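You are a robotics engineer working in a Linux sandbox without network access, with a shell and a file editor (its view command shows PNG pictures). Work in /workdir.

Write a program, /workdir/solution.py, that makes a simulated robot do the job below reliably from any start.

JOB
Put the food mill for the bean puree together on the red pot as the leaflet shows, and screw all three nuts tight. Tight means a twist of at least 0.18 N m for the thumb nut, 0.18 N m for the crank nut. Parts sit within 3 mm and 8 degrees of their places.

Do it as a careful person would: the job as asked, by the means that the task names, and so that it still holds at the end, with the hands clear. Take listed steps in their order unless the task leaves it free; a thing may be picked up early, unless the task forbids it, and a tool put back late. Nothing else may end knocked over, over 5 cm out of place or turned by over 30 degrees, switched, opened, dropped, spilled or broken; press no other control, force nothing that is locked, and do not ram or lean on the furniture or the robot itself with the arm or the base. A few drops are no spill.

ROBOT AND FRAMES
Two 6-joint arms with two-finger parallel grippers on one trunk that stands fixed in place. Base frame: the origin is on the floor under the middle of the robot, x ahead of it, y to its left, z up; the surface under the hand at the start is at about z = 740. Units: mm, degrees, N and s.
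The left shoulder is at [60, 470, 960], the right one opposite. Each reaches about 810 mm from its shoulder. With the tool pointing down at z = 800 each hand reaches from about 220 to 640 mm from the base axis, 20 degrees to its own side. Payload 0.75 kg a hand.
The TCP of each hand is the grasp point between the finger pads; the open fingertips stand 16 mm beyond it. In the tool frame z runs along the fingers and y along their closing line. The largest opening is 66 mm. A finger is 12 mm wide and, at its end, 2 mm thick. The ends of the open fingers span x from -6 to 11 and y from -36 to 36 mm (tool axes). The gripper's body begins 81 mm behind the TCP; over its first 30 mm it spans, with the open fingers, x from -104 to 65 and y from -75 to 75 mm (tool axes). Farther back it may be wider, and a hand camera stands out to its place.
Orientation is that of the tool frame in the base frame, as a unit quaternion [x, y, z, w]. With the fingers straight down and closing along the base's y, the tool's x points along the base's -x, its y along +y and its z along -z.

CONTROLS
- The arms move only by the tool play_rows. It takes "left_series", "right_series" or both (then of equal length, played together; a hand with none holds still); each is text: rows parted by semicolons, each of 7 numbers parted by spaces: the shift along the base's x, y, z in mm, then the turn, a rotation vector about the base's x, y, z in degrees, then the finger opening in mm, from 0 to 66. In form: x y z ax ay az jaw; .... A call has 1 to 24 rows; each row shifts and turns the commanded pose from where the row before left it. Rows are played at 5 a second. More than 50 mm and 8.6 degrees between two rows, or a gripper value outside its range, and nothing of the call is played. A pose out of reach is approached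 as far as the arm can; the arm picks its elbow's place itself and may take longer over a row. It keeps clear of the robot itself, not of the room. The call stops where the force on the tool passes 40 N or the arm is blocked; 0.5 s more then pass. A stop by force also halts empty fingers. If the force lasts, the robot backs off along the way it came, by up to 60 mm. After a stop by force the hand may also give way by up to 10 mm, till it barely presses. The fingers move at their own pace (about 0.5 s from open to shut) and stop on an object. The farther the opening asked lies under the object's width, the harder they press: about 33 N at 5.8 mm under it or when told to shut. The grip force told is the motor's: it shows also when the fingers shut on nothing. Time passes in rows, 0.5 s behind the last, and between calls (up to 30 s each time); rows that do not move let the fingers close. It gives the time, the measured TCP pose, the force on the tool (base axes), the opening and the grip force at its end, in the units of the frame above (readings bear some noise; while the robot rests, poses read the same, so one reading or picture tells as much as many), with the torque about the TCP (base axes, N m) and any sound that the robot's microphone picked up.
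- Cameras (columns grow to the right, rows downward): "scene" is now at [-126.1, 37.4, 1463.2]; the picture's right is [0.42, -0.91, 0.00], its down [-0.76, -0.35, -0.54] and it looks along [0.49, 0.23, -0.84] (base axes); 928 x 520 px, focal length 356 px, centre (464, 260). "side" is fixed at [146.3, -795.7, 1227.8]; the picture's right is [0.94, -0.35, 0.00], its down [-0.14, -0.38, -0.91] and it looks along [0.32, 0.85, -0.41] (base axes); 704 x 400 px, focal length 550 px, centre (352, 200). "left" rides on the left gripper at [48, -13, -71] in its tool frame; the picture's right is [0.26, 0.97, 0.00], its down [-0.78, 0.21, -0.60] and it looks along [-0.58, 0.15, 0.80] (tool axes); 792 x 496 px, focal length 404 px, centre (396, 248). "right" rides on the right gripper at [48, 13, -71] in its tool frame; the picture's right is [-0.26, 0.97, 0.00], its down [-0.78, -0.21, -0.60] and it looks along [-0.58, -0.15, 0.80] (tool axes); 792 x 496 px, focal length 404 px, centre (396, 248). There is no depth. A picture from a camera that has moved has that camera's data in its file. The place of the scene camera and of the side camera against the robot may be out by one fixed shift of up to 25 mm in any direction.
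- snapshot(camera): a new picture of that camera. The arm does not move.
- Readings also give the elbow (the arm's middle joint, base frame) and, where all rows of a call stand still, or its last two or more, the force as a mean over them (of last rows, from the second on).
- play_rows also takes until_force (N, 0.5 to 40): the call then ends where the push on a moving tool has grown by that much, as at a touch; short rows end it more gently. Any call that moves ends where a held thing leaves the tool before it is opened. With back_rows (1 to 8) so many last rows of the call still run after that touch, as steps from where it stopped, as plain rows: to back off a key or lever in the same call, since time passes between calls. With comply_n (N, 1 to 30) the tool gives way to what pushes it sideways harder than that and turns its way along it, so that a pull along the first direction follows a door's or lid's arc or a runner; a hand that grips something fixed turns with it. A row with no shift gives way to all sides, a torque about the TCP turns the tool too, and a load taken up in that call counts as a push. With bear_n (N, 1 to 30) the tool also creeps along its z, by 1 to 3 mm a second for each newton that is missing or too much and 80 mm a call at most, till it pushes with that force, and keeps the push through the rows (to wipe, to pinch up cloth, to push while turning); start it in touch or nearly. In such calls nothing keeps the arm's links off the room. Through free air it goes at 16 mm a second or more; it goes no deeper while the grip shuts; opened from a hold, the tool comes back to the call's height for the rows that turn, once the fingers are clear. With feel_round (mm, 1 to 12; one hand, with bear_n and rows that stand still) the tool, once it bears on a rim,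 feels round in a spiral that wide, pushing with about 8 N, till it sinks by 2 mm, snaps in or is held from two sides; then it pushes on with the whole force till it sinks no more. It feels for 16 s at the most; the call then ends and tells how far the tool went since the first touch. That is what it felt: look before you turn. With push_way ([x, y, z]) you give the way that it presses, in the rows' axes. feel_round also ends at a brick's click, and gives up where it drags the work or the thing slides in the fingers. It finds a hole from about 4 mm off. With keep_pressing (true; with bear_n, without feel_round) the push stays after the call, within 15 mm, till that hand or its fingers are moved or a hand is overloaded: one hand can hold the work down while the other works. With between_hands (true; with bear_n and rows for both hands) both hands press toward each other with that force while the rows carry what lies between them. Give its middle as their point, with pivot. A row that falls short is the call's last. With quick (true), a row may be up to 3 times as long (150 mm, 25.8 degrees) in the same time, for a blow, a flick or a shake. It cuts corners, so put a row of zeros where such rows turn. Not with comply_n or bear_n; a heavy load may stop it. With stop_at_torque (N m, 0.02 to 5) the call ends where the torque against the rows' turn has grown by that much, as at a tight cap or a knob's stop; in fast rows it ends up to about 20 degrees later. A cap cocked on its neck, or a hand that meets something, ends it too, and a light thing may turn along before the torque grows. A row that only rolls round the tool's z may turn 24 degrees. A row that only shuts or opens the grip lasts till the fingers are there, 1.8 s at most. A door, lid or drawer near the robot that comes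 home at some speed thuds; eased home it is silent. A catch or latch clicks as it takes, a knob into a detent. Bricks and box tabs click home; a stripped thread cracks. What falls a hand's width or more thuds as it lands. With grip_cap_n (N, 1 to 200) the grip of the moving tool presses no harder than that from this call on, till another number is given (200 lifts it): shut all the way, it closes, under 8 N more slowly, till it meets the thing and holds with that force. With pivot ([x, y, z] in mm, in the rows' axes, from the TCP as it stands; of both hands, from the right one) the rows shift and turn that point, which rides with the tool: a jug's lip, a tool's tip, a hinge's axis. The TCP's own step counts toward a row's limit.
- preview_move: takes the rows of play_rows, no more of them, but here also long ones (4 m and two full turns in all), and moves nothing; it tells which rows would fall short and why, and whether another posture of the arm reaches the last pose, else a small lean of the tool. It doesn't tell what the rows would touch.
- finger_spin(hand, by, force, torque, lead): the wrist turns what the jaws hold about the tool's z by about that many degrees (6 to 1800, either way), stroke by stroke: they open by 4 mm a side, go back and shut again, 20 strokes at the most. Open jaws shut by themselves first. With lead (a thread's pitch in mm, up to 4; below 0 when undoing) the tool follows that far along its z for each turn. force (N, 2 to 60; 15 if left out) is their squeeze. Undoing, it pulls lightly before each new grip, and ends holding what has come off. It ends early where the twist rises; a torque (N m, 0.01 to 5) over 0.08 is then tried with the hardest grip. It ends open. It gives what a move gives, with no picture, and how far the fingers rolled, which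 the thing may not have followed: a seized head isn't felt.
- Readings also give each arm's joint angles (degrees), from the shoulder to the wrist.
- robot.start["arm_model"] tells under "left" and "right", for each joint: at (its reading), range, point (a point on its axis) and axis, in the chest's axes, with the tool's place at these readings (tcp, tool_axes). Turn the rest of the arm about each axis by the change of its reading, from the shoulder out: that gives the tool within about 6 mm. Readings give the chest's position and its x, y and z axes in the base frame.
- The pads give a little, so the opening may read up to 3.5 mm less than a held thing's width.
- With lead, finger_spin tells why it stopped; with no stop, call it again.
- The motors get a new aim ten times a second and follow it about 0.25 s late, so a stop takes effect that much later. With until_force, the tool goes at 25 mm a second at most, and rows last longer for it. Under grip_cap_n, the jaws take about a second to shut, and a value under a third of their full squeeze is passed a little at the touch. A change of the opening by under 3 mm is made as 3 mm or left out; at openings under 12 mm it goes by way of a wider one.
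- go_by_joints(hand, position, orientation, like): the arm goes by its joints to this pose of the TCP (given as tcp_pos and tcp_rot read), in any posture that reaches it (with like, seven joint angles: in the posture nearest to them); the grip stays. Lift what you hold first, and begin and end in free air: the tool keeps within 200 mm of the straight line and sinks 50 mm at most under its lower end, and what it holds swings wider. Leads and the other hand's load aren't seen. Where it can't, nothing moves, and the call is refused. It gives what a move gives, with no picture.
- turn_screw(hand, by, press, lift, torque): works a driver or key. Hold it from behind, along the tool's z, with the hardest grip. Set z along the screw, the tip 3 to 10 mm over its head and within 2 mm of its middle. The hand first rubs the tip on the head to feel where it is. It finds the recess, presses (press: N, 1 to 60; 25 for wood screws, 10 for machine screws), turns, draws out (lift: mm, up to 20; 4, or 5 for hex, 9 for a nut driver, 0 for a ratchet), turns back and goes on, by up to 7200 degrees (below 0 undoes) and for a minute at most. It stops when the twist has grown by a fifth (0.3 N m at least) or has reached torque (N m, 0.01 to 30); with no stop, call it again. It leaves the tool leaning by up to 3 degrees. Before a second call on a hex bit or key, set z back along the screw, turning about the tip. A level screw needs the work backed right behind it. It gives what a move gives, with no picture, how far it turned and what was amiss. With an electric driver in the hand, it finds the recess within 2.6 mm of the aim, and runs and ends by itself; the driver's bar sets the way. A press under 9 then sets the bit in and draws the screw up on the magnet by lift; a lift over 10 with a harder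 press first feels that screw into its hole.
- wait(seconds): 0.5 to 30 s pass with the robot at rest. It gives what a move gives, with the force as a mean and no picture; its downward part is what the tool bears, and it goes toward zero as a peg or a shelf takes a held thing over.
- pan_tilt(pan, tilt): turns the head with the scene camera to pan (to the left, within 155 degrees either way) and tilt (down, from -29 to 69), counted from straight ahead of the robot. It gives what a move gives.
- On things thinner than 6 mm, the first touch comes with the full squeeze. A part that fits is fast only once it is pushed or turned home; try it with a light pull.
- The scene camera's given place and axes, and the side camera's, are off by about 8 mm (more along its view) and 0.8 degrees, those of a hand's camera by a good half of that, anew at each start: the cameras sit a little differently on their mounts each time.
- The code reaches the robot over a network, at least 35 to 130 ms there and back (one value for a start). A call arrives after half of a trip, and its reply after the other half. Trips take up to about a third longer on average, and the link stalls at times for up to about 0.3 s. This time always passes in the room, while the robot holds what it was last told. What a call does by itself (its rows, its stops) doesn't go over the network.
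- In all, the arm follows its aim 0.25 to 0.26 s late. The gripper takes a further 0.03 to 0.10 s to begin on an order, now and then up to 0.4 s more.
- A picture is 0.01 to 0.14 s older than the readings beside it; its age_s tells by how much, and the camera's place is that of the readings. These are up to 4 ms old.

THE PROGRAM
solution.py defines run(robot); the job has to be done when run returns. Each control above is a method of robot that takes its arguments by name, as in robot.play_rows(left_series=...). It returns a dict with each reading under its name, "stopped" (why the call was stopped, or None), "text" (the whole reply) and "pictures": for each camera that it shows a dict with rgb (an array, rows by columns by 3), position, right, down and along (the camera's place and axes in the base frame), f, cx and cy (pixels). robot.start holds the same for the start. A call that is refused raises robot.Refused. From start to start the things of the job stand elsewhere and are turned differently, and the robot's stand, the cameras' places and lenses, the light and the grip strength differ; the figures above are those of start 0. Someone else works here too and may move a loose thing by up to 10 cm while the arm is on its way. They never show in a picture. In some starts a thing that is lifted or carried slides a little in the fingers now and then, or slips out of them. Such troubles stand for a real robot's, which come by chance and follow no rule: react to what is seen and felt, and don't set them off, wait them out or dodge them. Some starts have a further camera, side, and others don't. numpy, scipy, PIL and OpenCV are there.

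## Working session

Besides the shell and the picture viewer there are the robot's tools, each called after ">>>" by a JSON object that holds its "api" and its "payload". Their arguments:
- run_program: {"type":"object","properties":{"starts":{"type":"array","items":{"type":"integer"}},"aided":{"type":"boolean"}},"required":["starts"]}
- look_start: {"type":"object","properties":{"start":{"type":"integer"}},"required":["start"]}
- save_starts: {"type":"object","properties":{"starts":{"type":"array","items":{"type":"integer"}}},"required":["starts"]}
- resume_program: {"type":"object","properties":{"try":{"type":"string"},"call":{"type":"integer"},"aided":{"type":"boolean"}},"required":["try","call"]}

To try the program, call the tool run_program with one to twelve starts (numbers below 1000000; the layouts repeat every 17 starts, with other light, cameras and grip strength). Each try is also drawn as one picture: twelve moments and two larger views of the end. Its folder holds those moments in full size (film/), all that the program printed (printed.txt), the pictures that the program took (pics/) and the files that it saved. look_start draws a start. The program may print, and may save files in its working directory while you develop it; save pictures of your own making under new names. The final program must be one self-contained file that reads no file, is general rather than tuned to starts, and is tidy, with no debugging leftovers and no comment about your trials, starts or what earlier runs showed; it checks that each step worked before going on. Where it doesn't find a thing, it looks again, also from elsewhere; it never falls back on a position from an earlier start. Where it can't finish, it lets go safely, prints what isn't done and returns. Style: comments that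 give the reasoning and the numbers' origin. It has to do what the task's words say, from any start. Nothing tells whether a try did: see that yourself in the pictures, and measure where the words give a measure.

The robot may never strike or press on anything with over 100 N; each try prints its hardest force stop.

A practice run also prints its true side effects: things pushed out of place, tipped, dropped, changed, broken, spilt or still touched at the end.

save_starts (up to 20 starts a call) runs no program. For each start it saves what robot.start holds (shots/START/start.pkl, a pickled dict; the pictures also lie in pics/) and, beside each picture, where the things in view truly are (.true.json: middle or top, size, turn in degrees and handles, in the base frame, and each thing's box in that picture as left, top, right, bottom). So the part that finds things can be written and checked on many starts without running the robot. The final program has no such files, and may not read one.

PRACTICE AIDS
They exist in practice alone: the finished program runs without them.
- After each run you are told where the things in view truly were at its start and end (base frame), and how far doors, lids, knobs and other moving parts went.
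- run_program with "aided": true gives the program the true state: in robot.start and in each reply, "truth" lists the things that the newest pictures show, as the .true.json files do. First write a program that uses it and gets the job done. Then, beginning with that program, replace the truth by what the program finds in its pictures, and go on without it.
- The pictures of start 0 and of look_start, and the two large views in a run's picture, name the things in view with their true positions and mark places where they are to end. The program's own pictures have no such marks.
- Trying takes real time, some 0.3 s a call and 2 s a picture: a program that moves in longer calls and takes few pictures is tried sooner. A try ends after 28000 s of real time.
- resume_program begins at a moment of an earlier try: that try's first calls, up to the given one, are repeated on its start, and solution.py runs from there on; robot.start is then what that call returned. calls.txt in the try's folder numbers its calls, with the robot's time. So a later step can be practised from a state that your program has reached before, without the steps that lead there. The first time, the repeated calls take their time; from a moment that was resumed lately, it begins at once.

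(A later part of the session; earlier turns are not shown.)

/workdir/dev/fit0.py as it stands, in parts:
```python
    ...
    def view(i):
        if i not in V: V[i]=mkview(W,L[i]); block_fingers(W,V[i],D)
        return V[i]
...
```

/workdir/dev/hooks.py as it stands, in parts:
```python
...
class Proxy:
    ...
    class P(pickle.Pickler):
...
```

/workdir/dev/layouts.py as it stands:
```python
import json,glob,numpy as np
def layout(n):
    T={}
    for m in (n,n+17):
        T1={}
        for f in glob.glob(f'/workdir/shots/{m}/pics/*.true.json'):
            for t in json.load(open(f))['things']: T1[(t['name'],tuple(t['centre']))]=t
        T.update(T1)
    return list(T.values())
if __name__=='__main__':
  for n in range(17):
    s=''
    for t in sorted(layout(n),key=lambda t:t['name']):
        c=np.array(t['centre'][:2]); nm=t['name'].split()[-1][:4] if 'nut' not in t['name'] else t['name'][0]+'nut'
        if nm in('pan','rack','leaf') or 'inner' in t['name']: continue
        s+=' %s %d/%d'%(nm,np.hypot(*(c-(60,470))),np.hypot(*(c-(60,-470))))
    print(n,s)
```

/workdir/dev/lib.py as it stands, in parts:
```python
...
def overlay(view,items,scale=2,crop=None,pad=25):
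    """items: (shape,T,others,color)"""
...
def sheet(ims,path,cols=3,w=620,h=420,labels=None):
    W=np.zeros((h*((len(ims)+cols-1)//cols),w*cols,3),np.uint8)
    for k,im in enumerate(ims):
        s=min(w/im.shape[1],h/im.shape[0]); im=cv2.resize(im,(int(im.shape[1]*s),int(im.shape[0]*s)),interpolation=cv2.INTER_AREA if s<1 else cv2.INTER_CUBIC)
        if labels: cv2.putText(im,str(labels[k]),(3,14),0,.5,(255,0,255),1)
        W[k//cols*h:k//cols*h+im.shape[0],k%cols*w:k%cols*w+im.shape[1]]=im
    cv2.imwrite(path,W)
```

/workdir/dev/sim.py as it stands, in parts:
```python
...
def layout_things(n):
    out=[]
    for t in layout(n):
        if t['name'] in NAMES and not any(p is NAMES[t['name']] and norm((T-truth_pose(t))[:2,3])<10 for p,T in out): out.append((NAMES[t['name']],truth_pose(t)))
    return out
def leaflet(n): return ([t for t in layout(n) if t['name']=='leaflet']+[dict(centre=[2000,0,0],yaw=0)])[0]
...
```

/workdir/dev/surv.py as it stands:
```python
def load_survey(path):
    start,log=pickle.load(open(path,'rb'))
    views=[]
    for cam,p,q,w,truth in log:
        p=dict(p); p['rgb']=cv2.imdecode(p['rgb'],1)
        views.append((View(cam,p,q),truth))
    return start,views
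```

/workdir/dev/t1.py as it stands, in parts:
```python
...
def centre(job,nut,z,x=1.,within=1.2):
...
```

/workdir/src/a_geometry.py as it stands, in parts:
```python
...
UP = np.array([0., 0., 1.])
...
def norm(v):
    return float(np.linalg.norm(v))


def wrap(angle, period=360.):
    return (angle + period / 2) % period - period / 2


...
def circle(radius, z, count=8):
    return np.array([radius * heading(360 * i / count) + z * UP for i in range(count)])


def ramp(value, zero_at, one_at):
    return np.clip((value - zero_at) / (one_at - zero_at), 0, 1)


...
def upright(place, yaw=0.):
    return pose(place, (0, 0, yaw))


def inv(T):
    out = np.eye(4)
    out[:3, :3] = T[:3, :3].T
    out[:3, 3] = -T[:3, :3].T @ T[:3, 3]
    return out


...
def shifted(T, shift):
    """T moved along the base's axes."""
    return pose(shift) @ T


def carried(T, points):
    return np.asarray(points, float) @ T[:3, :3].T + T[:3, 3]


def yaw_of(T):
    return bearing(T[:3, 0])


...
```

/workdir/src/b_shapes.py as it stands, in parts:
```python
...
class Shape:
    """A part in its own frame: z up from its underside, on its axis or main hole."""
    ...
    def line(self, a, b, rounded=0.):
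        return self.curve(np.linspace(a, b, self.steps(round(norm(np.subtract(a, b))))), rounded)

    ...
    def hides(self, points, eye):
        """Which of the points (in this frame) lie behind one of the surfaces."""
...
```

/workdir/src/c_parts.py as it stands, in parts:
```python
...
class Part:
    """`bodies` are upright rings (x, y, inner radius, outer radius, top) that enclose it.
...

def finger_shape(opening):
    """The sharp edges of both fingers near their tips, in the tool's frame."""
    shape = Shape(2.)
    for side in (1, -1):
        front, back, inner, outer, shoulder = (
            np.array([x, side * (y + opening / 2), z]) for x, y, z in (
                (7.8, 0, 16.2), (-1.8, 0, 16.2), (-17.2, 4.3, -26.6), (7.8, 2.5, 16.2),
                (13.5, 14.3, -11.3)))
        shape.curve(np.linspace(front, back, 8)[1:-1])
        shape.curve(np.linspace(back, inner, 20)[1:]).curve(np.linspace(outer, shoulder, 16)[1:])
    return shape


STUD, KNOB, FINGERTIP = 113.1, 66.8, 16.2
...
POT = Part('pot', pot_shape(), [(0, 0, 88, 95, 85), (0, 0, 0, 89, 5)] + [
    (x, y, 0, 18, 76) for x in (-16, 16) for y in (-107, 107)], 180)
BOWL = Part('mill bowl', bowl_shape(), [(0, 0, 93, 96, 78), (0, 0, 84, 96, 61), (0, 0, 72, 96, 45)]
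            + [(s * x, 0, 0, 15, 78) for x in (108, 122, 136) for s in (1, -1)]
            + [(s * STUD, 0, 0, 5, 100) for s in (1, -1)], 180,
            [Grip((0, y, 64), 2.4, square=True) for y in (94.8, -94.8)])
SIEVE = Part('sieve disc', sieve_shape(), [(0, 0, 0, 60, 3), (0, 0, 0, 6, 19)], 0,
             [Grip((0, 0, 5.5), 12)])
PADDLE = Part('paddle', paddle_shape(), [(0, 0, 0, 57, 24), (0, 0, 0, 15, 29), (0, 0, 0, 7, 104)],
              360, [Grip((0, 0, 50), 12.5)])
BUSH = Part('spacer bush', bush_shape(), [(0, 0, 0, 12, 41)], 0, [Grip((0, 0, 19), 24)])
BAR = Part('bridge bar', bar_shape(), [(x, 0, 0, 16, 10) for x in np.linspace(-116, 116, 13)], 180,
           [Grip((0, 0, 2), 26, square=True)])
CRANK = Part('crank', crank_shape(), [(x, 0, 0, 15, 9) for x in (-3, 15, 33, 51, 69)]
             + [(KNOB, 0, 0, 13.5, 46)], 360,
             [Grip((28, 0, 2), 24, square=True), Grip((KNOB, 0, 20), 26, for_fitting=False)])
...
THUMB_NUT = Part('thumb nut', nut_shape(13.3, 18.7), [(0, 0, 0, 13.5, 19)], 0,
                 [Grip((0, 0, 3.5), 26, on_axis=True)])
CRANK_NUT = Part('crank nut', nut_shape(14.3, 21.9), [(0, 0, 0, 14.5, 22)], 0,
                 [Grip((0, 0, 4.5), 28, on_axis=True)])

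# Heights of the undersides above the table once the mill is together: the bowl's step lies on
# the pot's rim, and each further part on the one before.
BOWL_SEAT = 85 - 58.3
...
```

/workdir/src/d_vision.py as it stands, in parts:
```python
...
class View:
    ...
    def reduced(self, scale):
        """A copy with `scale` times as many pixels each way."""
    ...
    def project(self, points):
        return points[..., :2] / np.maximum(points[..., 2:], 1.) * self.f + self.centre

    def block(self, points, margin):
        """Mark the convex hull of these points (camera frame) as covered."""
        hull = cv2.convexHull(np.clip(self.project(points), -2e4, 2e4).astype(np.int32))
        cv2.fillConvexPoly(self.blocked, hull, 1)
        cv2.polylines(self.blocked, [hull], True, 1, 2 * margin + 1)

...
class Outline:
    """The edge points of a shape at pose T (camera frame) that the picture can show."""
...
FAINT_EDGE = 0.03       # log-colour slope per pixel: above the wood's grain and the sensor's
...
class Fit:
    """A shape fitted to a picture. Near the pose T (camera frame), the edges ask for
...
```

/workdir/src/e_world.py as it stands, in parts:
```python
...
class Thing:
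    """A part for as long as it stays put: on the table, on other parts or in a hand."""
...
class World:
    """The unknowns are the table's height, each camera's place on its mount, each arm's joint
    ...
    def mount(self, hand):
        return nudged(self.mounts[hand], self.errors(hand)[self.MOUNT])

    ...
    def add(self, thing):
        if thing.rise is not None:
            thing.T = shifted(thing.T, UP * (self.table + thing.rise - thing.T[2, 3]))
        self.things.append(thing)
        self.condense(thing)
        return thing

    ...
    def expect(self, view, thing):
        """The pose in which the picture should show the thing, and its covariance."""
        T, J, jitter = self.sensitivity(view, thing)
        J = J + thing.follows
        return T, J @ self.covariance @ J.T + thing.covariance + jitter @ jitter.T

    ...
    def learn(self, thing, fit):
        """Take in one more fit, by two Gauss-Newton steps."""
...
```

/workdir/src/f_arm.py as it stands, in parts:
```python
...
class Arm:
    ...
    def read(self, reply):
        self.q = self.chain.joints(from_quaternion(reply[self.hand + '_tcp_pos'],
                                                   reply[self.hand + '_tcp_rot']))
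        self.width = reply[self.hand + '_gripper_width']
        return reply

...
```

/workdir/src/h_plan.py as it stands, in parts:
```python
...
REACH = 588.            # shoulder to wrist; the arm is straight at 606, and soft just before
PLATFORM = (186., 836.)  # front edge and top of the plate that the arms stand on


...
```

```bash
cd /workdir && python - <<'EOF'
p='src/c_parts.py'; s=open(p).read()
s=s.replace('''def finger_shape(opening):''','''def leaflet_shape():
    """A board that leans back."""
    shape, corners = Shape(14.), [(-211, -92, 0), (211, -92, 0), (211, 65, 257), (-211, 65, 257)]
    for i in range(4):
        shape.line(corners[i - 1], corners[i])
    return shape


def finger_shape(opening):''')
s=s.replace('''
# Heights of the undersides''','''LEAFLET = Part('leaflet', leaflet_shape(), [(x, 30 * step - 92, 0, 30, 49 * step)
                                            for x in np.linspace(-185, 185, 10)
                                            for step in range(1, 6)], 360)

# Heights of the undersides''')
open(p,'w').write(s)
EOF
cat > src/g_find.py <<'EOF'


# ----------------------------------------------------------------------------------------
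# Finding parts whose place isn't known: by their edges and colours, and by the calm round them.
# ----------------------------------------------------------------------------------------

PLATFORM = (186., 836.)                         # front edge and top of the plate under the arms
WORK_AREA = np.array([(170., -620.), (760., 820.)])            # x and y of all that arms reach

# Points on each part's surface, by their colour. The parts are looked for in this order.
MARKS = {
    POT: {'red': circle(95.5, 50, 16), 'pale': np.r_[circle(45, 6), circle(88, 60)]},
    LEAFLET: {'pale': [(x, .61 * z - 93, z) for x in (-190, -60, 60, 190) for z in (15, 120, 240)]},
    BOWL: {'plain': circle(72, 34, 12), 'dark': [(x, 0, 77) for x in (-138, -128, 128, 138)]},
    PADDLE: {'pale': circle(40, 14, 12), 'dark': circle(10.5, 29.5)},
    SIEVE: {'pale': np.r_[circle(48, 3.5), circle(28, 3.5), circle(11, 3.5)]},
    BAR: {'pale': [(x, 0, 10.2) for x in (-95, -70, -45, -20, 20, 45, 70, 95)]},
    CRANK: {'pale': [(x, y, 9) for x in (14, 28, 42) for y in (-5, 5)],
            'warm': [(KNOB, 0, 46.5)]},
    CRANK_NUT: {'red': circle(6, 22.2, 4)},
    THUMB_NUT: {'dark': circle(6, 19, 4)},
    BUSH: {'pale': np.r_[circle(12.3, 24), circle(9.5, 41.2)]},
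}


@functools.lru_cache(maxsize=None)
def surroundings(part):
    """Points on the table, about 13 mm outside the part."""
    rings = part.bodies
    points = np.vstack([circle(r + 13, 0, 12) + (x, y, 0) for x, y, _, r, _ in rings])
    apart = np.hypot(points[:, :1] - rings[:, 0], points[:, 1:2] - rings[:, 1]) - rings[:, 3]
    points = points[apart.min(1) > 11]
    return points[::len(points) // 16 + 1]


def grid(low, high, step):
    """Points of the plane z = 0, as an array of rows by columns by 3."""
    x, y = (np.arange(low[i], high[i] + step / 4, step) for i in (0, 1))
    return np.stack(np.meshgrid(x, y, [0.], indexing='ij'), -1)[:, :, 0]


class Finder:
    """Maps of one picture, at about 2.5 mm a pixel, in which many poses are scored at once."""

    DIRECTIONS = 8
    UNKNOWN = 0.2                               # what a map says where the picture is covered

    def __init__(self, world, view):
        self.table, self.eye = world.table, world.eye(view)
        self.view = view.reduced(min(1., (self.eye[2, 3] - self.table) / view.f / 2))
        dx, dy = self.view.slopes
        edges = []
        for normal in circle(1, 0, 2 * self.DIRECTIONS)[:self.DIRECTIONS]:
            across = ((dx * normal[0] + dy * normal[1]) ** 2).sum(2)
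            along = ((dy * normal[0] - dx * normal[1]) ** 2).sum(2)
            square = across * (across / (across + along + 1e-9)) ** 6
            edges.append(cv2.GaussianBlur(square / (square + (1.5 * FAINT_EDGE) ** 2), (0, 0), 0.7))
        # Steel and plastic are neutral and wood is warm, though hardly so in the window's glare.
        # That glare also greys black parts, so dark means darker than what is round it.
        r, g, b = cv2.GaussianBlur(self.view.rgb.astype(np.float32), (0, 0), 0.6).transpose(2, 0, 1)
        self.warmth, self.rosiness = (r - b) / (r + b + 20), (r - g) / (r + g + 20)
        red, warm = ramp(self.rosiness - .45 * self.warmth, .06, .14), ramp(self.warmth, .07, .19)
        backdrop = cv2.morphologyEx(np.ascontiguousarray(r), cv2.MORPH_CLOSE, np.ones((25, 25)))
        dark, plain = ramp(r / (backdrop + 1), .8, .55), (1 - red) * (1 - warm)
        colours = {'red': red, 'warm': warm * (1 - red), 'plain': plain, 'dark': plain * dark,
                   'pale': plain * ramp(r / np.median(r), .35, .6) * (1 - .6 * dark),
                   'calm': 1 - np.max(edges, axis=0)}
        self.layer = {name: self.DIRECTIONS + i for i, name in enumerate(colours)}
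        self.maps = np.array(edges + list(colours.values()), np.float32)
        self.cover([(x, y, PLATFORM[1]) for x in (60, PLATFORM[0]) for y in (-560, 560)])

    def cover(self, points):
        """Nothing is to be found within the convex hull of these points."""
        points = carried(inv(self.eye), points)
        if points[:, 2].min() > 20:
            self.view.block(points, 0)
        blocked = self.view.blocked > 0
        blocked[[0, -1]] = blocked[:, [0, -1]] = True
        self.maps[:, blocked] = self.UNKNOWN

    def explain(self, part, T):
        """The part is known to be at T: no other can be found in its pixels."""
        if part is LEAFLET:
            return self.cover(carried(T, part.shape.points))
        for x, y, _, radius, top in part.bodies:
            self.cover(carried(T, np.r_[circle(.9 * radius, 0, 12), circle(radius, top, 12)]
                               + (x, y, 0)))

    def pixels(self, points, shifts):
        """Row and column of each point after each shift."""
        back = inv(self.eye)
        seen = (carried(back, points).T[:, None].astype(np.float32)
                + (back[:3, :3] @ shifts.T)[..., None].astype(np.float32))
        zoom = self.view.f / np.maximum(seen[2], 1)
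        return tuple(np.clip(seen[i] * zoom + np.float32(self.view.centre[i] + .5), 0,
                             self.maps.shape[2 - i] - 1).astype(np.int32) for i in (1, 0))

    def table_top(self):
        """The outline of the wooden table within the work area."""
        places = grid(*WORK_AREA, 4.)
        where = self.pixels([self.table * UP], places.reshape(-1, 3))
        warmth = self.warmth[where] * (self.rosiness[where] > .03)
        wood = (warmth > .6 * np.percentile(warmth, 80)).reshape(places.shape[:2]).astype(np.uint8)
        wood = cv2.morphologyEx(wood, cv2.MORPH_OPEN, np.ones((13, 13)))       # drops its legs
        return cv2.convexHull(places[wood > 0][:, :2].astype(np.float32))

    def scores(self, part, T, shifts, most_points):
        """How well the part would explain the picture at T, moved by each of the shifts."""
        eye = (inv(T) @ self.eye)[:3, 3]
        points, tangents = part.shape.edges(eye)
        keep = np.flatnonzero(~part.shape.hides(points, eye))
        keep = keep[::len(keep) // most_points + 1]
        seen = inv(self.eye) @ T
        run = (self.view.project(carried(seen, points[keep] + tangents[keep]))
               - self.view.project(carried(seen, points[keep])))
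        layers = np.rint(np.arctan2(-run[:, 0], run[:, 1]) / np.pi * self.DIRECTIONS).astype(int)
        edges = self.maps[(layers % self.DIRECTIONS, *self.pixels(carried(T, points[keep]), shifts))]
        looks = np.ones(len(shifts))
        for colour, points in [*MARKS[part].items(), ('calm', surroundings(part))]:
            points = np.array(points, float)
            points = carried(T, points[~part.shape.hides(points, eye)])
            if len(points):
                looks *= .2 + .8 * self.maps[self.layer[colour]][self.pixels(points, shifts)].mean(1)
        return edges.mean(1) * looks if len(keep) else 0 * looks

    def search(self, part, area, allowed=None, rise=0.):
        """A few likely (score, pose) pairs for the part, with its x and y within the area and
        near the `allowed` outline."""
        def best_of(place, yaws, shifts, most_points):
            scores = np.array([self.scores(part, upright(place, yaw), shifts, most_points)
                               for yaw in yaws])
            k, i = np.unravel_index(np.argmax(scores), scores.shape)
            return float(scores[k, i]), place + shifts[i], yaws[k]

        def yaws(step):
            if part is LEAFLET:                 # it faces the robot
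                return np.arange(-120, -60, step / 2)
            return np.arange(0, part.period or 1, step)

        step, found = 5 if part in (BAR, LEAFLET) else 12, []
        tile = grid((-80, -80), (75, 75), 5.).reshape(-1, 3)
        for place in grid(area[0] + 80, area[1] + 79, 160.).reshape(-1, 3):
            place = place + (self.table + rise) * UP
            shifts = tile[[np.all(p < area[1]) and (
                allowed is None or cv2.pointPolygonTest(allowed, tuple(p), True) > -25)
                for p in (place + tile)[:, :2]]]
            if len(shifts):
                found.append(best_of(place, yaws(step), shifts, 40))
        near = grid((-4.5, -4.5), (4.5, 4.5), 1.5).reshape(-1, 3)
        found = [best_of(place, yaws(step / 2), near, 400)
                 for _, place, _ in sorted(found, key=lambda entry: -entry[0])[:3]]
        return [(score, upright(place, yaw)) for score, place, yaw in found]
EOF
python - <<'EOF'
p='/workdir/src/h_plan.py'; s=open(p).read()
s=s.replace("PLATFORM = (186., 836.)  # front edge and top of the plate that the arms stand on\n","")
open(p,'w').write(s)
EOF
cat > dev/t_find.py <<'EOF'
exec(open('/workdir/dev/sim.py').read()); exec(open('/workdir/dev/surv.py').read())
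import time
def best(w,F,view,part,hull):
    out=[]
    for sc,T in F.search(part,WORK_AREA+((300,0),(140,0)) if part is LEAFLET else WORK_AREA,None if part is LEAFLET else hull):
        th=w.add(Thing(part,T,(2,2,.2,.1,.1,4),rise=0.)); Tc,C=w.expect(view,th); C[:2]=C[:,:2]=0; C[0,0]=C[1,1]=9; f=Fit(view,part.shape,Tc,C); w.things.remove(th)
        out.append((sc*f.support,sc,f.support,w.eye(view)@f.T if f.support else T))
    return max(out,key=lambda e:e[0])
ims=[]
for path in sorted(glob.glob('/workdir/runs/*/survey.pkl'),key=lambda p:int(p.split('start')[1].split('/')[0])):
    n=int(path.split('start')[1].split('/')[0])
    if len(sys.argv)>1 and str(n) not in sys.argv[1:]: continue
    s,v=load_survey(path); w=World(s); t0=time.time(); view=v[0][0]
    F=Finder(w,view); hull=F.table_top(); truth=layout_things(n%17); L=leaflet(n%17); truth.append((LEAFLET,upright(L['centre'],L['yaw']))); line=''; found=[]; items=[]
    for part in (POT,LEAFLET,BOWL,PADDLE,SIEVE,BAR,CRANK,CRANK_NUT,THUMB_NUT,THUMB_NUT,BUSH):
        tot,sc,sup,T=best(w,F,view,part,hull)
        d=min(((norm((T-Tt)[:2,3]),wrap(yaw_of(T)-yaw_of(Tt),part.period or 1)) for p,Tt in truth if p is part))
        F.explain(part,T); found.append(part); items.append((part.shape,inv(w.eye(view))@T))
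        line+=' %s %d/%d'%(part.name.split()[-1][:2],100*sc,100*sup)+('!!' if 45<d[0]<1000 else '')+('(y%d)'%d[1] if abs(d[1])>8 and d[0]<1000 else '')
    t1=time.time()
    line+=' | '+' '.join('%d/%d'%tuple(100*np.array(best(w,F,view,p,hull)[1:3])) for p in dict.fromkeys(found) if p is not LEAFLET)
    print(n,line,'%.0fs'%(t1-t0),flush=True)
    im=overlay(view,items,1); P=view.project(carried(inv(w.eye(view)),np.c_[hull[:,0],np.full(len(hull),740.)])); cv2.polylines(im,[P.astype(np.int32)],True,(255,0,0),1); ims.append(im[60:420,180:830])
sheet(ims[-12:],'/tmp/a.png',3,600,330)
EOF
python dev/t_find.py
```

```text
0  po 30/61(y-80) le 37/60 bo 42/68 pa 45/73 di 51/78 ba 30/39!!(y-83) cr 47/68 nu 46/72 nu 63/94 nu 62/93 bu 38/63 | 4/25 9/20 10/26 12/78 30/74 21/34 18/88 17/95 15/35 20s
1  po 44/82 le 39/83 bo 45/72 pa 50/74 di 58/82 ba 57/95 cr 44/82 nu 53/84 nu 62/96 nu 57/96 bu 43/86 | 5/66 9/22 7/23 12/83 41/45 18/34 16/85 14/83 16/43 17s
2  po 35/65(y-77) le 32/73 bo 41/73 pa 36/72 di 58/83 ba 54/90 cr 38/81 nu 43/77 nu 63/95 nu 55/90 bu 49/81 | 6/17 11/27 7/22 12/84 32/40 20/24 16/90 13/95 17/33 16s
3  po 35/70(y-59) le 33/80 bo 49/74 pa 44/77 di 59/83 ba 69/95 cr 51/80 nu 49/81 nu 62/97 nu 62/95 bu 54/91 | 4/23 11/18 18/33 13/83 30/40 28/34 19/85 22/36 18/26 14s
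4  po 28/60(y-39) le 26/55 bo 27/64 pa 31/60 di 51/77 ba 40/87 cr 30/79 nu 43/74 nu 67/92 nu 55/92 bu 57/79 | 5/63 13/18 8/27 11/74 35/39 23/33 15/85 25/32 20/40 16s
5  po 40/66(y-72) le 32/57 bo 29/70 pa 45/69 di 52/78 ba 60/93 cr 43/83 nu 33/75 nu 64/94 nu 62/96 bu 47/78 | 4/74 10/19 5/24 12/79 31/37 20/30 21/94 17/97 16/33 15s
6  po 44/80 le 31/60 bo 37/69 pa 40/66(y66) di 57/82 ba 54/91 cr 53/79 nu 42/72 nu 59/95 nu 61/89 bu 38/63 | 5/34 14/31 13/42 12/81 32/41 33/44 16/89 20/71 18/44 18s
7  po 36/67(y-61) le 44/76 bo 47/74 pa 32/61(y14) di 60/90 ba 52/88 cr 50/83 nu 57/81 nu 57/94 nu 56/95 bu 52/87 | 4/40 13/27 14/38 16/32 32/45 25/47 16/73 20/66 14/50 27s
8  po 36/78(y14) le 28/65 bo 37/74 pa 40/77 di 50/79 ba 58/91 cr 52/85 nu 45/77 nu 57/95 nu 54/95 bu 48/81 | 4/68 7/20 6/27 12/79 36/43 25/33 20/87 17/88 28/57 12s
9  po 37/68(y-32) le 22/56 bo 46/65 pa 43/72 di 57/75 ba 55/88 cr 47/74 nu 40/58 nu 68/96 nu 63/96 bu 46/81 | 5/74 10/19 6/27 12/80 33/41 17/34 16/87 15/96 13/81 16s
10  po 41/73(y-55) le 40/78 bo 48/75 pa 39/75(y-9) di 55/80 ba 66/96 cr 48/81 nu 49/82 nu 57/90 nu 54/95 bu 47/75 | 4/25 12/17 8/33 13/79 32/42 29/31 13/83 25/44 15/44 17s
11  po 42/74(y-33) le 41/84 bo 45/73 pa 46/75 di 64/86 ba 62/95 cr 50/85 nu 51/84 nu 62/98 nu 50/95 bu 55/83 | 5/63 9/17 7/25 13/86 35/39 23/33 18/90 11/96 18/34 13s
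```

```bash
cd /workdir && python - <<'EOF'
p='src/g_find.py'; s=open(p).read()
s=s.replace('''    UNKNOWN = 0.2                               # what a map says where the picture is covered
''','')
s=s.replace('''        self.maps[:, blocked] = self.UNKNOWN
''','''        self.maps[:, blocked] = -1
''')
a=s.index("        edges = self.maps[(layers"); b=s.index("    def search(")
s=s[:a]+'''        score = self.mean(layers % self.DIRECTIONS, carried(T, points[keep]), shifts)
        # A pose gains nothing by hiding edges: they count as faint ones.
        score = np.maximum(.3 + (score - .3) * min(share / .75, 1), 0)
        for colour, points in [*MARKS[part].items(), ('calm', surroundings(part))]:
            points = np.array(points, float)
            points = carried(T, points[~part.shape.hides(points, eye)])
            score *= .2 + .8 * self.mean(self.layer[colour], points, shifts)
        return score

'''+s[b:]
s=s.replace('''        keep = keep[::len(keep) // most_points + 1]
''','''        keep, share = keep[::len(keep) // most_points + 1], len(keep) / len(points)
''')
s=s.replace('''    def table_top(self):''','''    def mean(self, layers, points, shifts):
        """The maps' mean at the points, for each shift. Covered points weigh a third."""
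        values = self.maps[(layers, *self.pixels(points, shifts))]
        covered = (values < 0).sum(1)
        return (values.sum(1) + covered) / (len(points) - covered * 2 / 3 + 1e-3)

    def table_top(self):''')
open(p,'w').write(s)
EOF
sed -i 's/out.append((sc\*f.support,sc,f.support,/out.append((sc*f.support*min(f.shown*1.5,1),sc*min(f.shown*1.5,1),f.support,/' dev/t_find.py; python dev/t_find.py
```

```text
0  po 30/61(y-80) le 37/60 bo 39/68 pa 45/73 di 51/78 ba 40/75 cr 47/68 nu 34/72 nu 37/94 nu 37/93 bu 38/63 | 4/21 13/18 12/26 11/51 31/38 16/36 8/88 28/46 16/61 17s
1  po 44/82 le 41/83 bo 41/72 pa 50/74 di 58/82 ba 58/95 cr 46/81 nu 37/84 nu 37/96 nu 35/96 bu 43/86 | 3/68 9/24 7/23 11/24 41/45 18/34 9/85 26/40 17/43 13s
2  po 35/65(y-77) le 32/73 bo 38/73 pa 36/72 di 58/83 ba 54/90 cr 37/81 nu 30/77 nu 37/95 nu 33/90 bu 49/81 | 6/17 12/27 7/22 14/27 32/40 23/23 19/40 19/38 18/66 19s
3  po 35/70(y-59) le 37/82 bo 45/74 pa 44/77 di 59/83 ba 69/95 cr 51/80 nu 33/81 nu 40/95 nu 36/97 bu 54/91 | 4/26 14/18 18/33 8/83 33/43 28/34 12/84 21/36 18/26 20s
4  po 28/60(y-39) le 28/56 bo 25/63 pa 33/60 di 51/77 ba 40/87 cr 30/79 nu 32/74 nu 46/92 nu 34/92 bu 57/79 | 3/61 14/18 8/27 12/20 35/39 24/33 9/44 22/32 22/40 17s
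5  po 40/66(y-72) le 33/59 bo 27/70 pa 45/69 di 52/78 ba 60/93 cr 43/83 nu 26/75 nu 43/94 nu 37/96 bu 47/78 | 3/25 12/19 6/24 11/24 31/37 21/30 12/74 19/26 16/33 13s
6  po 44/80 le 36/60 bo 34/69 pa 40/66(y66) di 57/82 ba 54/91 cr 52/79 nu 31/74 nu 41/89 nu 35/95 bu 38/63 | 5/34 17/31 13/42 18/27 34/40 33/44 15/38 19/43 18/44 15s
7  po 36/67(y-61) le 44/76 bo 44/74 pa 35/61(y14) di 66/90 ba 56/88 cr 50/83 nu 42/81 nu 36/94 nu 35/95 bu 52/87 | 4/40 14/30 14/38 17/32 32/39 25/47 16/81 19/66 14/50 21s
8  po 36/78(y14) le 29/65 bo 34/74 pa 40/77 di 50/79 ba 58/91 cr 52/85 nu 31/78 nu 34/95 nu 34/95 bu 48/81 | 3/75 9/19 6/27 12/66 36/43 25/33 13/77 19/39 28/57 13s
9  po 37/68(y-32) le 22/57 bo 43/65 pa 46/72 di 57/75 ba 55/88 cr 47/74 nu 29/63 nu 39/96 nu 37/96 bu 46/81 | 3/74 11/19 6/27 10/45 31/40 17/34 13/40 22/41 15/81 12s
10  po 41/73(y-55) le 40/78 bo 44/75 pa 39/75(y-9) di 55/80 ba 66/96 cr 48/81 nu 34/82 nu 39/90 nu 32/95 bu 47/75 | 4/25 13/17 10/33 8/79 32/42 29/31 12/52 22/44 15/44 17s
11  po 42/74(y-33) le 41/84 bo 41/73 pa 46/75 di 64/86 ba 62/95 cr 50/85 nu 35/84 nu 36/98 nu 31/94 bu 55/83 | 4/24 10/20 7/25 9/86 36/40 24/33 11/84 17/41 18/83 14s
```

```bash
cd /workdir && cat > /tmp/m.py <<'EOF'
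exec(open('/workdir/dev/sim.py').read()); exec(open('/workdir/dev/surv.py').read())
s,v=load_survey(glob.glob(f'runs/*_start3/survey.pkl')[0]); w=World(s); F=Finder(w,v[0][0]); 
sc,T=F.search(POT,np.array([(400,100),(600,300.)]))[0]; print(sc,T[:3,3],yaw_of(T))
near = grid((-4.5, -4.5), (4.5, 4.5), 1.5).reshape(-1, 3)
for y in range(0,180,12):
    Ty=upright(T[:3,3],y); eye=(inv(Ty)@F.eye)[:3,3]; P,_=POT.shape.edges(eye)
    print(y,'%.3f'%F.scores(POT,Ty,near,400).max(),(~POT.shape.hides(P,eye)).sum(),len(P), len(surroundings(POT)))
EOF
python /tmp/m.py
```

```text
0.35056957335366506 [541.5 188.5 740. ] 36.0
0 0.297 311 355 15
12 0.297 312 355 15
24 0.279 311 355 15
36 0.351 309 355 15
48 0.296 307 355 15
60 0.344 306 355 15
72 0.304 303 355 15
84 0.236 301 355 15
96 0.285 295 355 15
108 0.293 293 355 15
120 0.258 297 355 15
132 0.257 303 355 15
144 0.258 304 355 15
156 0.328 307 355 15
168 0.328 309 355 15
```

```bash
cd /workdir && python - <<'EOF'
p='src/g_find.py'; s=open(p).read()
a=s.index("    def scores(")
s=s[:a]+'''    def likeness(self, part, T, shifts, colours):
        """How well the colours at these points of the part agree, after each shift."""
        eye, score = (inv(T) @ self.eye)[:3, 3], 1.
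        for colour, points in colours.items():
            points = np.array(points, float)
            points = carried(T, points[~part.shape.hides(points, eye)])
            score = score * (.2 + .8 * self.mean(self.layer[colour], points, shifts))
        return score

    def scores(self, part, T, shifts, most_points):
        """How well the part's edges and colours agree at T, moved by each of the shifts."""
        eye, seen = (inv(T) @ self.eye)[:3, 3], inv(self.eye) @ T
        points, tangents = part.shape.edges(eye)
        keep = np.flatnonzero(~part.shape.hides(points, eye))
        keep = keep[::len(keep) // most_points + 1]
        run = (self.view.project(carried(seen, points[keep] + tangents[keep]))
               - self.view.project(carried(seen, points[keep])))
        layers = np.rint(np.arctan2(-run[:, 0], run[:, 1]) / np.pi * self.DIRECTIONS).astype(int)
        return (self.mean(layers % self.DIRECTIONS, carried(T, points[keep]), shifts)
                * self.likeness(part, T, shifts, MARKS[part]))

    def search(self, part, area, allowed=None):
        """A few likely (score, pose) pairs for the part on the table, with its x and y within
        the area and near the `allowed` outline."""
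        def best_of(place, step, shifts, roughly):
            # The leaflet faces the robot.
            yaws = np.arange(-120, -60, 3) if part is LEAFLET else np.arange(0, part.period or 1, step)
            poses = [upright(place, yaw) for yaw in yaws]
            scores = np.array([self.scores(part, T, shifts, 40 if roughly else 400) for T in poses])
            turn, around = scores.argmax(0), {'calm': surroundings(part)}
            scores = scores.max(0)
            for k in np.unique(turn):
                scores[turn == k] *= self.likeness(part, poses[k], shifts[turn == k], around)
            i = np.argmax(scores)
            return float(scores[i]), shifted(poses[turn[i]], shifts[i])

        step, found = 5 if part is BAR else 12, []
        tile = grid((-80, -80), (75, 75), 5.).reshape(-1, 3)
        for place in grid(area[0] + 80, area[1] + 79, 160.).reshape(-1, 3) + self.table * UP:
            shifts = tile[[np.all(p < area[1]) and (
                allowed is None or cv2.pointPolygonTest(allowed, tuple(p), True) > -25)
                for p in (place + tile)[:, :2]]]
            if len(shifts):
                found.append(best_of(place, step, shifts, True))
        near = grid((-4.5, -4.5), (4.5, 4.5), 1.5).reshape(-1, 3)
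        return [best_of(T[:3, 3], step / 2, near, False)
                for _, T in sorted(found, key=lambda entry: -entry[0])[:3]]
'''
open(p,'w').write(s)
EOF
python dev/t_find.py
```

```text
0  po 19/74 le 36/60 bo 42/68 pa 41/68(y-26) di 51/78 ba 40/75 cr 47/68 nu 48/72 nu 63/94 nu 62/93 bu 38/63 | 4/22 12/16 12/26 13/28 31/38 16/36 12/88 34/46 16/61 12s
1  po 45/82 le 40/83 bo 45/72 pa 50/74 di 58/82 ba 58/95 cr 46/81 nu 53/84 nu 62/96 nu 57/96 bu 43/86 | 3/69 8/20 7/23 11/24 41/45 18/34 9/85 30/40 17/43 12s
2  po 31/75 le 31/73 bo 41/73 pa 36/72 di 58/83 ba 54/90 cr 37/81 nu 43/77 nu 63/95 nu 55/90 bu 49/81 | 6/17 10/27 7/21 14/27 32/40 20/24 20/40 20/56 18/66 15s
3  po 33/78(y-33) le 37/82 bo 49/74 pa 44/77 di 59/83 ba 69/95 cr 51/80 nu 49/81 nu 62/97 nu 62/95 bu 54/91 | 4/23 11/18 18/33 8/83 33/43 28/34 11/85 23/36 18/26 14s
4  po 25/70 le 30/56 bo 27/64 pa 31/61 di 51/77 ba 40/89 cr 30/79 nu 43/74 nu 67/92 nu 55/92 bu 57/79 | 4/23 13/18 8/27 12/20 35/39 23/32 12/86 25/32 22/40 14s
5  po 33/83 le 32/58 bo 29/70 pa 45/69 di 52/78 ba 60/93 cr 43/83 nu 33/75 nu 64/94 nu 62/96 bu 47/78 | 3/25 10/19 7/24 11/24 31/37 21/30 12/94 15/29 18/29 18s
6  po 44/80 le 31/61 bo 37/69 pa 38/68 di 57/82 ba 52/91 cr 52/79 nu 42/72 nu 59/95 nu 61/89 bu 38/63 | 5/37 17/31 13/42 18/27 34/40 33/44 17/38 20/71 18/44 17s
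7  po 28/74(y-19) le 42/76 bo 47/74 pa 35/64 di 66/90 ba 56/88 cr 50/83 nu 57/81 nu 58/95 nu 57/94 bu 52/87 | 4/40 13/27 13/37 17/32 32/39 25/47 20/39 20/66 17/26 22s
8  po 36/78(y14) le 29/62 bo 37/74 pa 40/77 di 50/79 ba 58/91 cr 52/85 nu 45/77 nu 57/95 nu 54/95 bu 48/81 | 4/70 8/19 6/27 12/66 36/43 25/33 12/87 14/66 28/57 13s
9  po 27/77 le 22/51!! bo 46/65 pa 45/72 di 57/75 ba 55/88 cr 47/74 nu 40/58 nu 67/96 nu 63/96 bu 46/81 | 2/36 10/19 6/27 12/45 31/40 20/35 11/87 25/41 15/81 14s
10  po 28/87 le 40/78 bo 48/75 pa 37/77 di 55/80 ba 66/96 cr 48/81 nu 49/82 nu 57/90 nu 54/95 bu 47/75 | 4/25 12/17 10/28 14/21 32/42 29/31 12/50 25/44 15/44 17s
11  po 37/86 le 40/84 bo 45/73 pa 46/75 di 64/86 ba 62/95 cr 50/85 nu 51/84 nu 62/98 nu 50/95 bu 55/83 | 4/24 8/20 6/28 9/86 36/40 21/34 9/91 12/50 19/70 14s
```

```bash
cd /workdir && python - <<'EOF'
p='src/g_find.py'; s=open(p).read()
s=s.replace('''    """Points on the table, about 13 mm outside the part."""
''','''    """Points on the table, about 13 mm outside the part."""
    if part is LEAFLET:
        return np.array([(x, -106, 0) for x in np.linspace(-200, 200, 7)]
                        + [(x, .61 * z - 92, z) for x in (-228, 228) for z in range(0, 150, 25)])
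''')
open(p,'w').write(s)
EOF
cat > dev/t_find2.py <<'EOF'
exec(open('/workdir/dev/sim.py').read()); exec(open('/workdir/dev/surv.py').read())
import time
class R: pass
def block(w,view,hand,width=66):
    to_camera = inv(w.mount(hand))
    for corners in ([(7.8, 0, 16.2), (-1.8, 0, 16.2), (7.8, 2.5, 16.2), (-24, 6, -45),(-24, 29, -45), (20.5, 29, -45), (20.5, 4, -45)],[(18, 3, -28), (18, 24, -26), (31, 4, -46), (31, 32, -46), (-24, 6, -45),(-24, 32, -45)]):
        for side in (1, -1): view.block(carried(to_camera, (np.array(corners) + (0, width / 2, 0)) * (1, side, 1)), 3)
for path in sorted(glob.glob('/workdir/runs/*/survey.pkl'),key=lambda p:int(p.split('start')[1].split('/')[0])):
    n=int(path.split('start')[1].split('/')[0])
    if len(sys.argv)>1 and str(n) not in sys.argv[1:]: continue
    s,v=load_survey(path); w=World(s); line=''
    for view,_ in v[1:]:
        f=w.add(Thing(None,np.eye(4),[.1]*6,view.camera)); T,C=w.expect(view,f); w.learn(f,Fit(view,finger_shape(66),T,C))
        block(w,view,view.camera); F=Finder(w,view)
        for part,Tt in layout_things(n%17):
            Tc=inv(w.eye(view))@Tt; o=Outline(view,part.shape,Tc)
            if len(o)<.75*o.possible or norm(Tc[:3,3])>600: continue
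            out=[]
            for sc,T in F.search(part,Tt[:2,3]+np.array([[-78],[78]])):
                th=w.add(Thing(part,T,(2,2,.2,.1,.1,4),rise=0.)); Tc,C=w.expect(view,th); C[:2]=C[:,:2]=0; C[0,0]=C[1,1]=9; f=Fit(view,part.shape,Tc,C); w.things.remove(th)
                out.append((sc*f.support,sc,f.support,w.eye(view)@f.T if f.support else T))
            _,sc,sup,T=max(out,key=lambda e:e[0]); d=norm((T-Tt)[:2,3]); y=wrap(yaw_of(T)-yaw_of(Tt),part.period or 1)
            line+=' %s %d/%d'%(part.name.split()[-1][:2],100*sc,100*sup)+('!!%d'%d if d>45 else '')+('(y%d)'%y if abs(y)>8 else '')
        line+=' |'
    print(n,line,flush=True)
EOF
python dev/t_find2.py & python dev/t_find.py 9 4 5 | cut -c1-60; wait
```

```text
0  bo 41/63 | po 30/63 nu 58/82 | di 41/65 | pa 50/69 cr 54/80 nu 59/27 |
1  | po 49/72 pa 47/76 bu 59/92 | di 70/89 | di 49/81 pa 53/75 bu 37/69 nu 64/94 nu 41/78 |
2  ba 66/97 | po 42/69 ba 64/97 cr 56/89 | di 65/86 nu 74/82 | po 36/57 di 63/87 pa 29/37(y-168) bu 35/66 nu 72/91!!61 nu 70/92 nu 52/77 |
3  bo 46/68 ba 76/91 | po 26/56(y-29) pa 36/47(y179) cr 59/84 nu 56/81 | di 70/90 bu 64/95 | pa 44/80 bu 60/94 nu 61/95 nu 57/93 nu 52/43 |
4  ba 65/94 | po 43/63 cr 54/83 nu 50/80 | di 64/88 bu 69/92 nu 74/96 | pa 37/69 bu 60/91 cr 35/83 nu 57/86 nu 57/52 |
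5  | po 40/67 ba 78/94 | di 67/88 bu 58/90 nu 64/81 nu 72/90 | po 36/66!!52 pa 32/70(y60) bu 54/93 nu 48/88 nu 67/88 nu 53/80 |
6  bo 43/66 | po 34/68 ba 75/95 | di 62/85 nu 74/91 | pa 40/56(y96) bu 48/81 nu 69/89 nu 47/88 nu 46/85 |
7  | po 31/63(y-55) | bu 41/76 cr 31/53!!78(y179) nu 22/92 nu 50/75 | po 31/52(y22) pa 39/72 cr 53/73 nu 57/93 |
8  bo 39/62 ba 61/88 | pa 40/79 bu 50/84 ba 63/90 cr 41/69 nu 60/82 nu 59/91 | di 70/90 nu 51/82 | pa 40/79 bu 48/92 cr 51/91 nu 56/93 nu 58/92 |
9  bo 24/81 | po 33/60(y-21) bu 42/89 cr 47/89 | | di 72/87 bu 42/76 cr 50/76 nu 50/88 |
10  bo 42/68 | po 29/70 ba 67/96 nu 59/92 nu 51/89 | di 66/86 | pa 48/72(y-8) cr 52/77 nu 65/96 nu 58/87 nu 49/82 |
11  bo 45/79 | po 33/73 pa 42/74(y-21) ba 73/93 nu 52/91 | di 72/88 nu 32/92 | pa 47/48(y-143) cr 49/74 nu 60/87 nu 57/94 nu 62/89 |
4  po 25/70 le 38/55 bo 27/64 pa 31/60 di 51/77 ba 40/89 cr 
5  po 33/83 le 41/58 bo 29/70 pa 45/69 di 52/78 ba 60/93 cr 
9  po 27/77 le 27/62 bo 46/65 pa 45/72 di 57/75 ba 55/88 cr 
```

```bash
cd /workdir && cat > /tmp/m.py <<'EOF'
src=open('/workdir/dev/t_find2.py').read(); exec(src[:src.index('for path in')])
t0=time.time(); cnt=0
for n in range(12):
    s,v=load_survey(glob.glob(f'runs/*_start{n}/survey.pkl')[0]); w=World(s); line=''
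    for view,_ in v:
        if view.joints is not None:
            f=w.add(Thing(None,np.eye(4),[.1]*6,view.camera)); T,C=w.expect(view,f); w.learn(f,Fit(view,finger_shape(66),T,C)); block(w,view,view.camera)
        F=Finder(w,view)
        for part,Tt in layout_things(n%17):
            if part not in (POT,PADDLE): continue
            Tc=inv(w.eye(view))@Tt; o=Outline(view,part.shape,Tc)
            if len(o)<.75*o.possible or (norm(Tc[:3,3])>600 and view.joints is not None): continue
            sc,T=F.search(part,Tt[:2,3]+np.array([[-78],[78]]))[0]; out=[]
            for turn in range(0,part.period,20):
                th=w.add(Thing(part,T@upright((0,0,0),turn),(2,2,.2,.1,.1,7),rise=0.)); Tc,C=w.expect(view,th); C[:2]=C[:,:2]=0; C[0,0]=C[1,1]=9; f=Fit(view,part.shape,Tc,C); w.things.remove(th); cnt+=1
                out.append((f.support,wrap(yaw_of(w.eye(view)@f.T)-yaw_of(Tt),part.period)))
            sup,y=max(out); other=max(a for a,b in out if abs(wrap(b-y,part.period))>15)
            line+=' %s %d/%d'%(part.name[:2],100*sup,100*other)+('(y%d)'%y if abs(y)>6 else '')
        line+=' |'
    print(n,line,flush=True)
print((time.time()-t0)/cnt)
EOF
python /tmp/m.py
```

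```text
0  po 74/68 pa 74/68 | | po 63/55 | | pa 69/62 |
1  po 81/74 pa 74/70 | | po 72/61 pa 76/69 | | pa 75/67 |
2  po 75/67 pa 72/65 | | po 64/59 | | po 57/50 pa 56/48 |
3  po 83/78 pa 77/70 | | po 66/57 pa 75/72 | | pa 80/72 |
4  po 75/69 pa 62/55 | | po 67/58 | | pa 69/65 |
5  po 85/76 pa 70/66 | | po 67/57 | | po 66/57 pa 80/74 |
6  po 80/73 pa 70/66 | | po 68/60 | | pa 74/68 |
7  po 85/75 pa 66/60 | | po 73/63 | | po 61/52 pa 72/66 |
8  po 84/78 pa 78/68 | | pa 79/70 | | pa 80/68 |
9  po 75/68 pa 72/65 | | po 71/61 | | |
10  po 88/79 pa 77/71 | | po 70/58 | | pa 75/64(y-6) |
11  po 87/78 pa 75/71 | | po 73/63 pa 81/75 | | pa 61/60(y-43) |
0.08166830506589677
```

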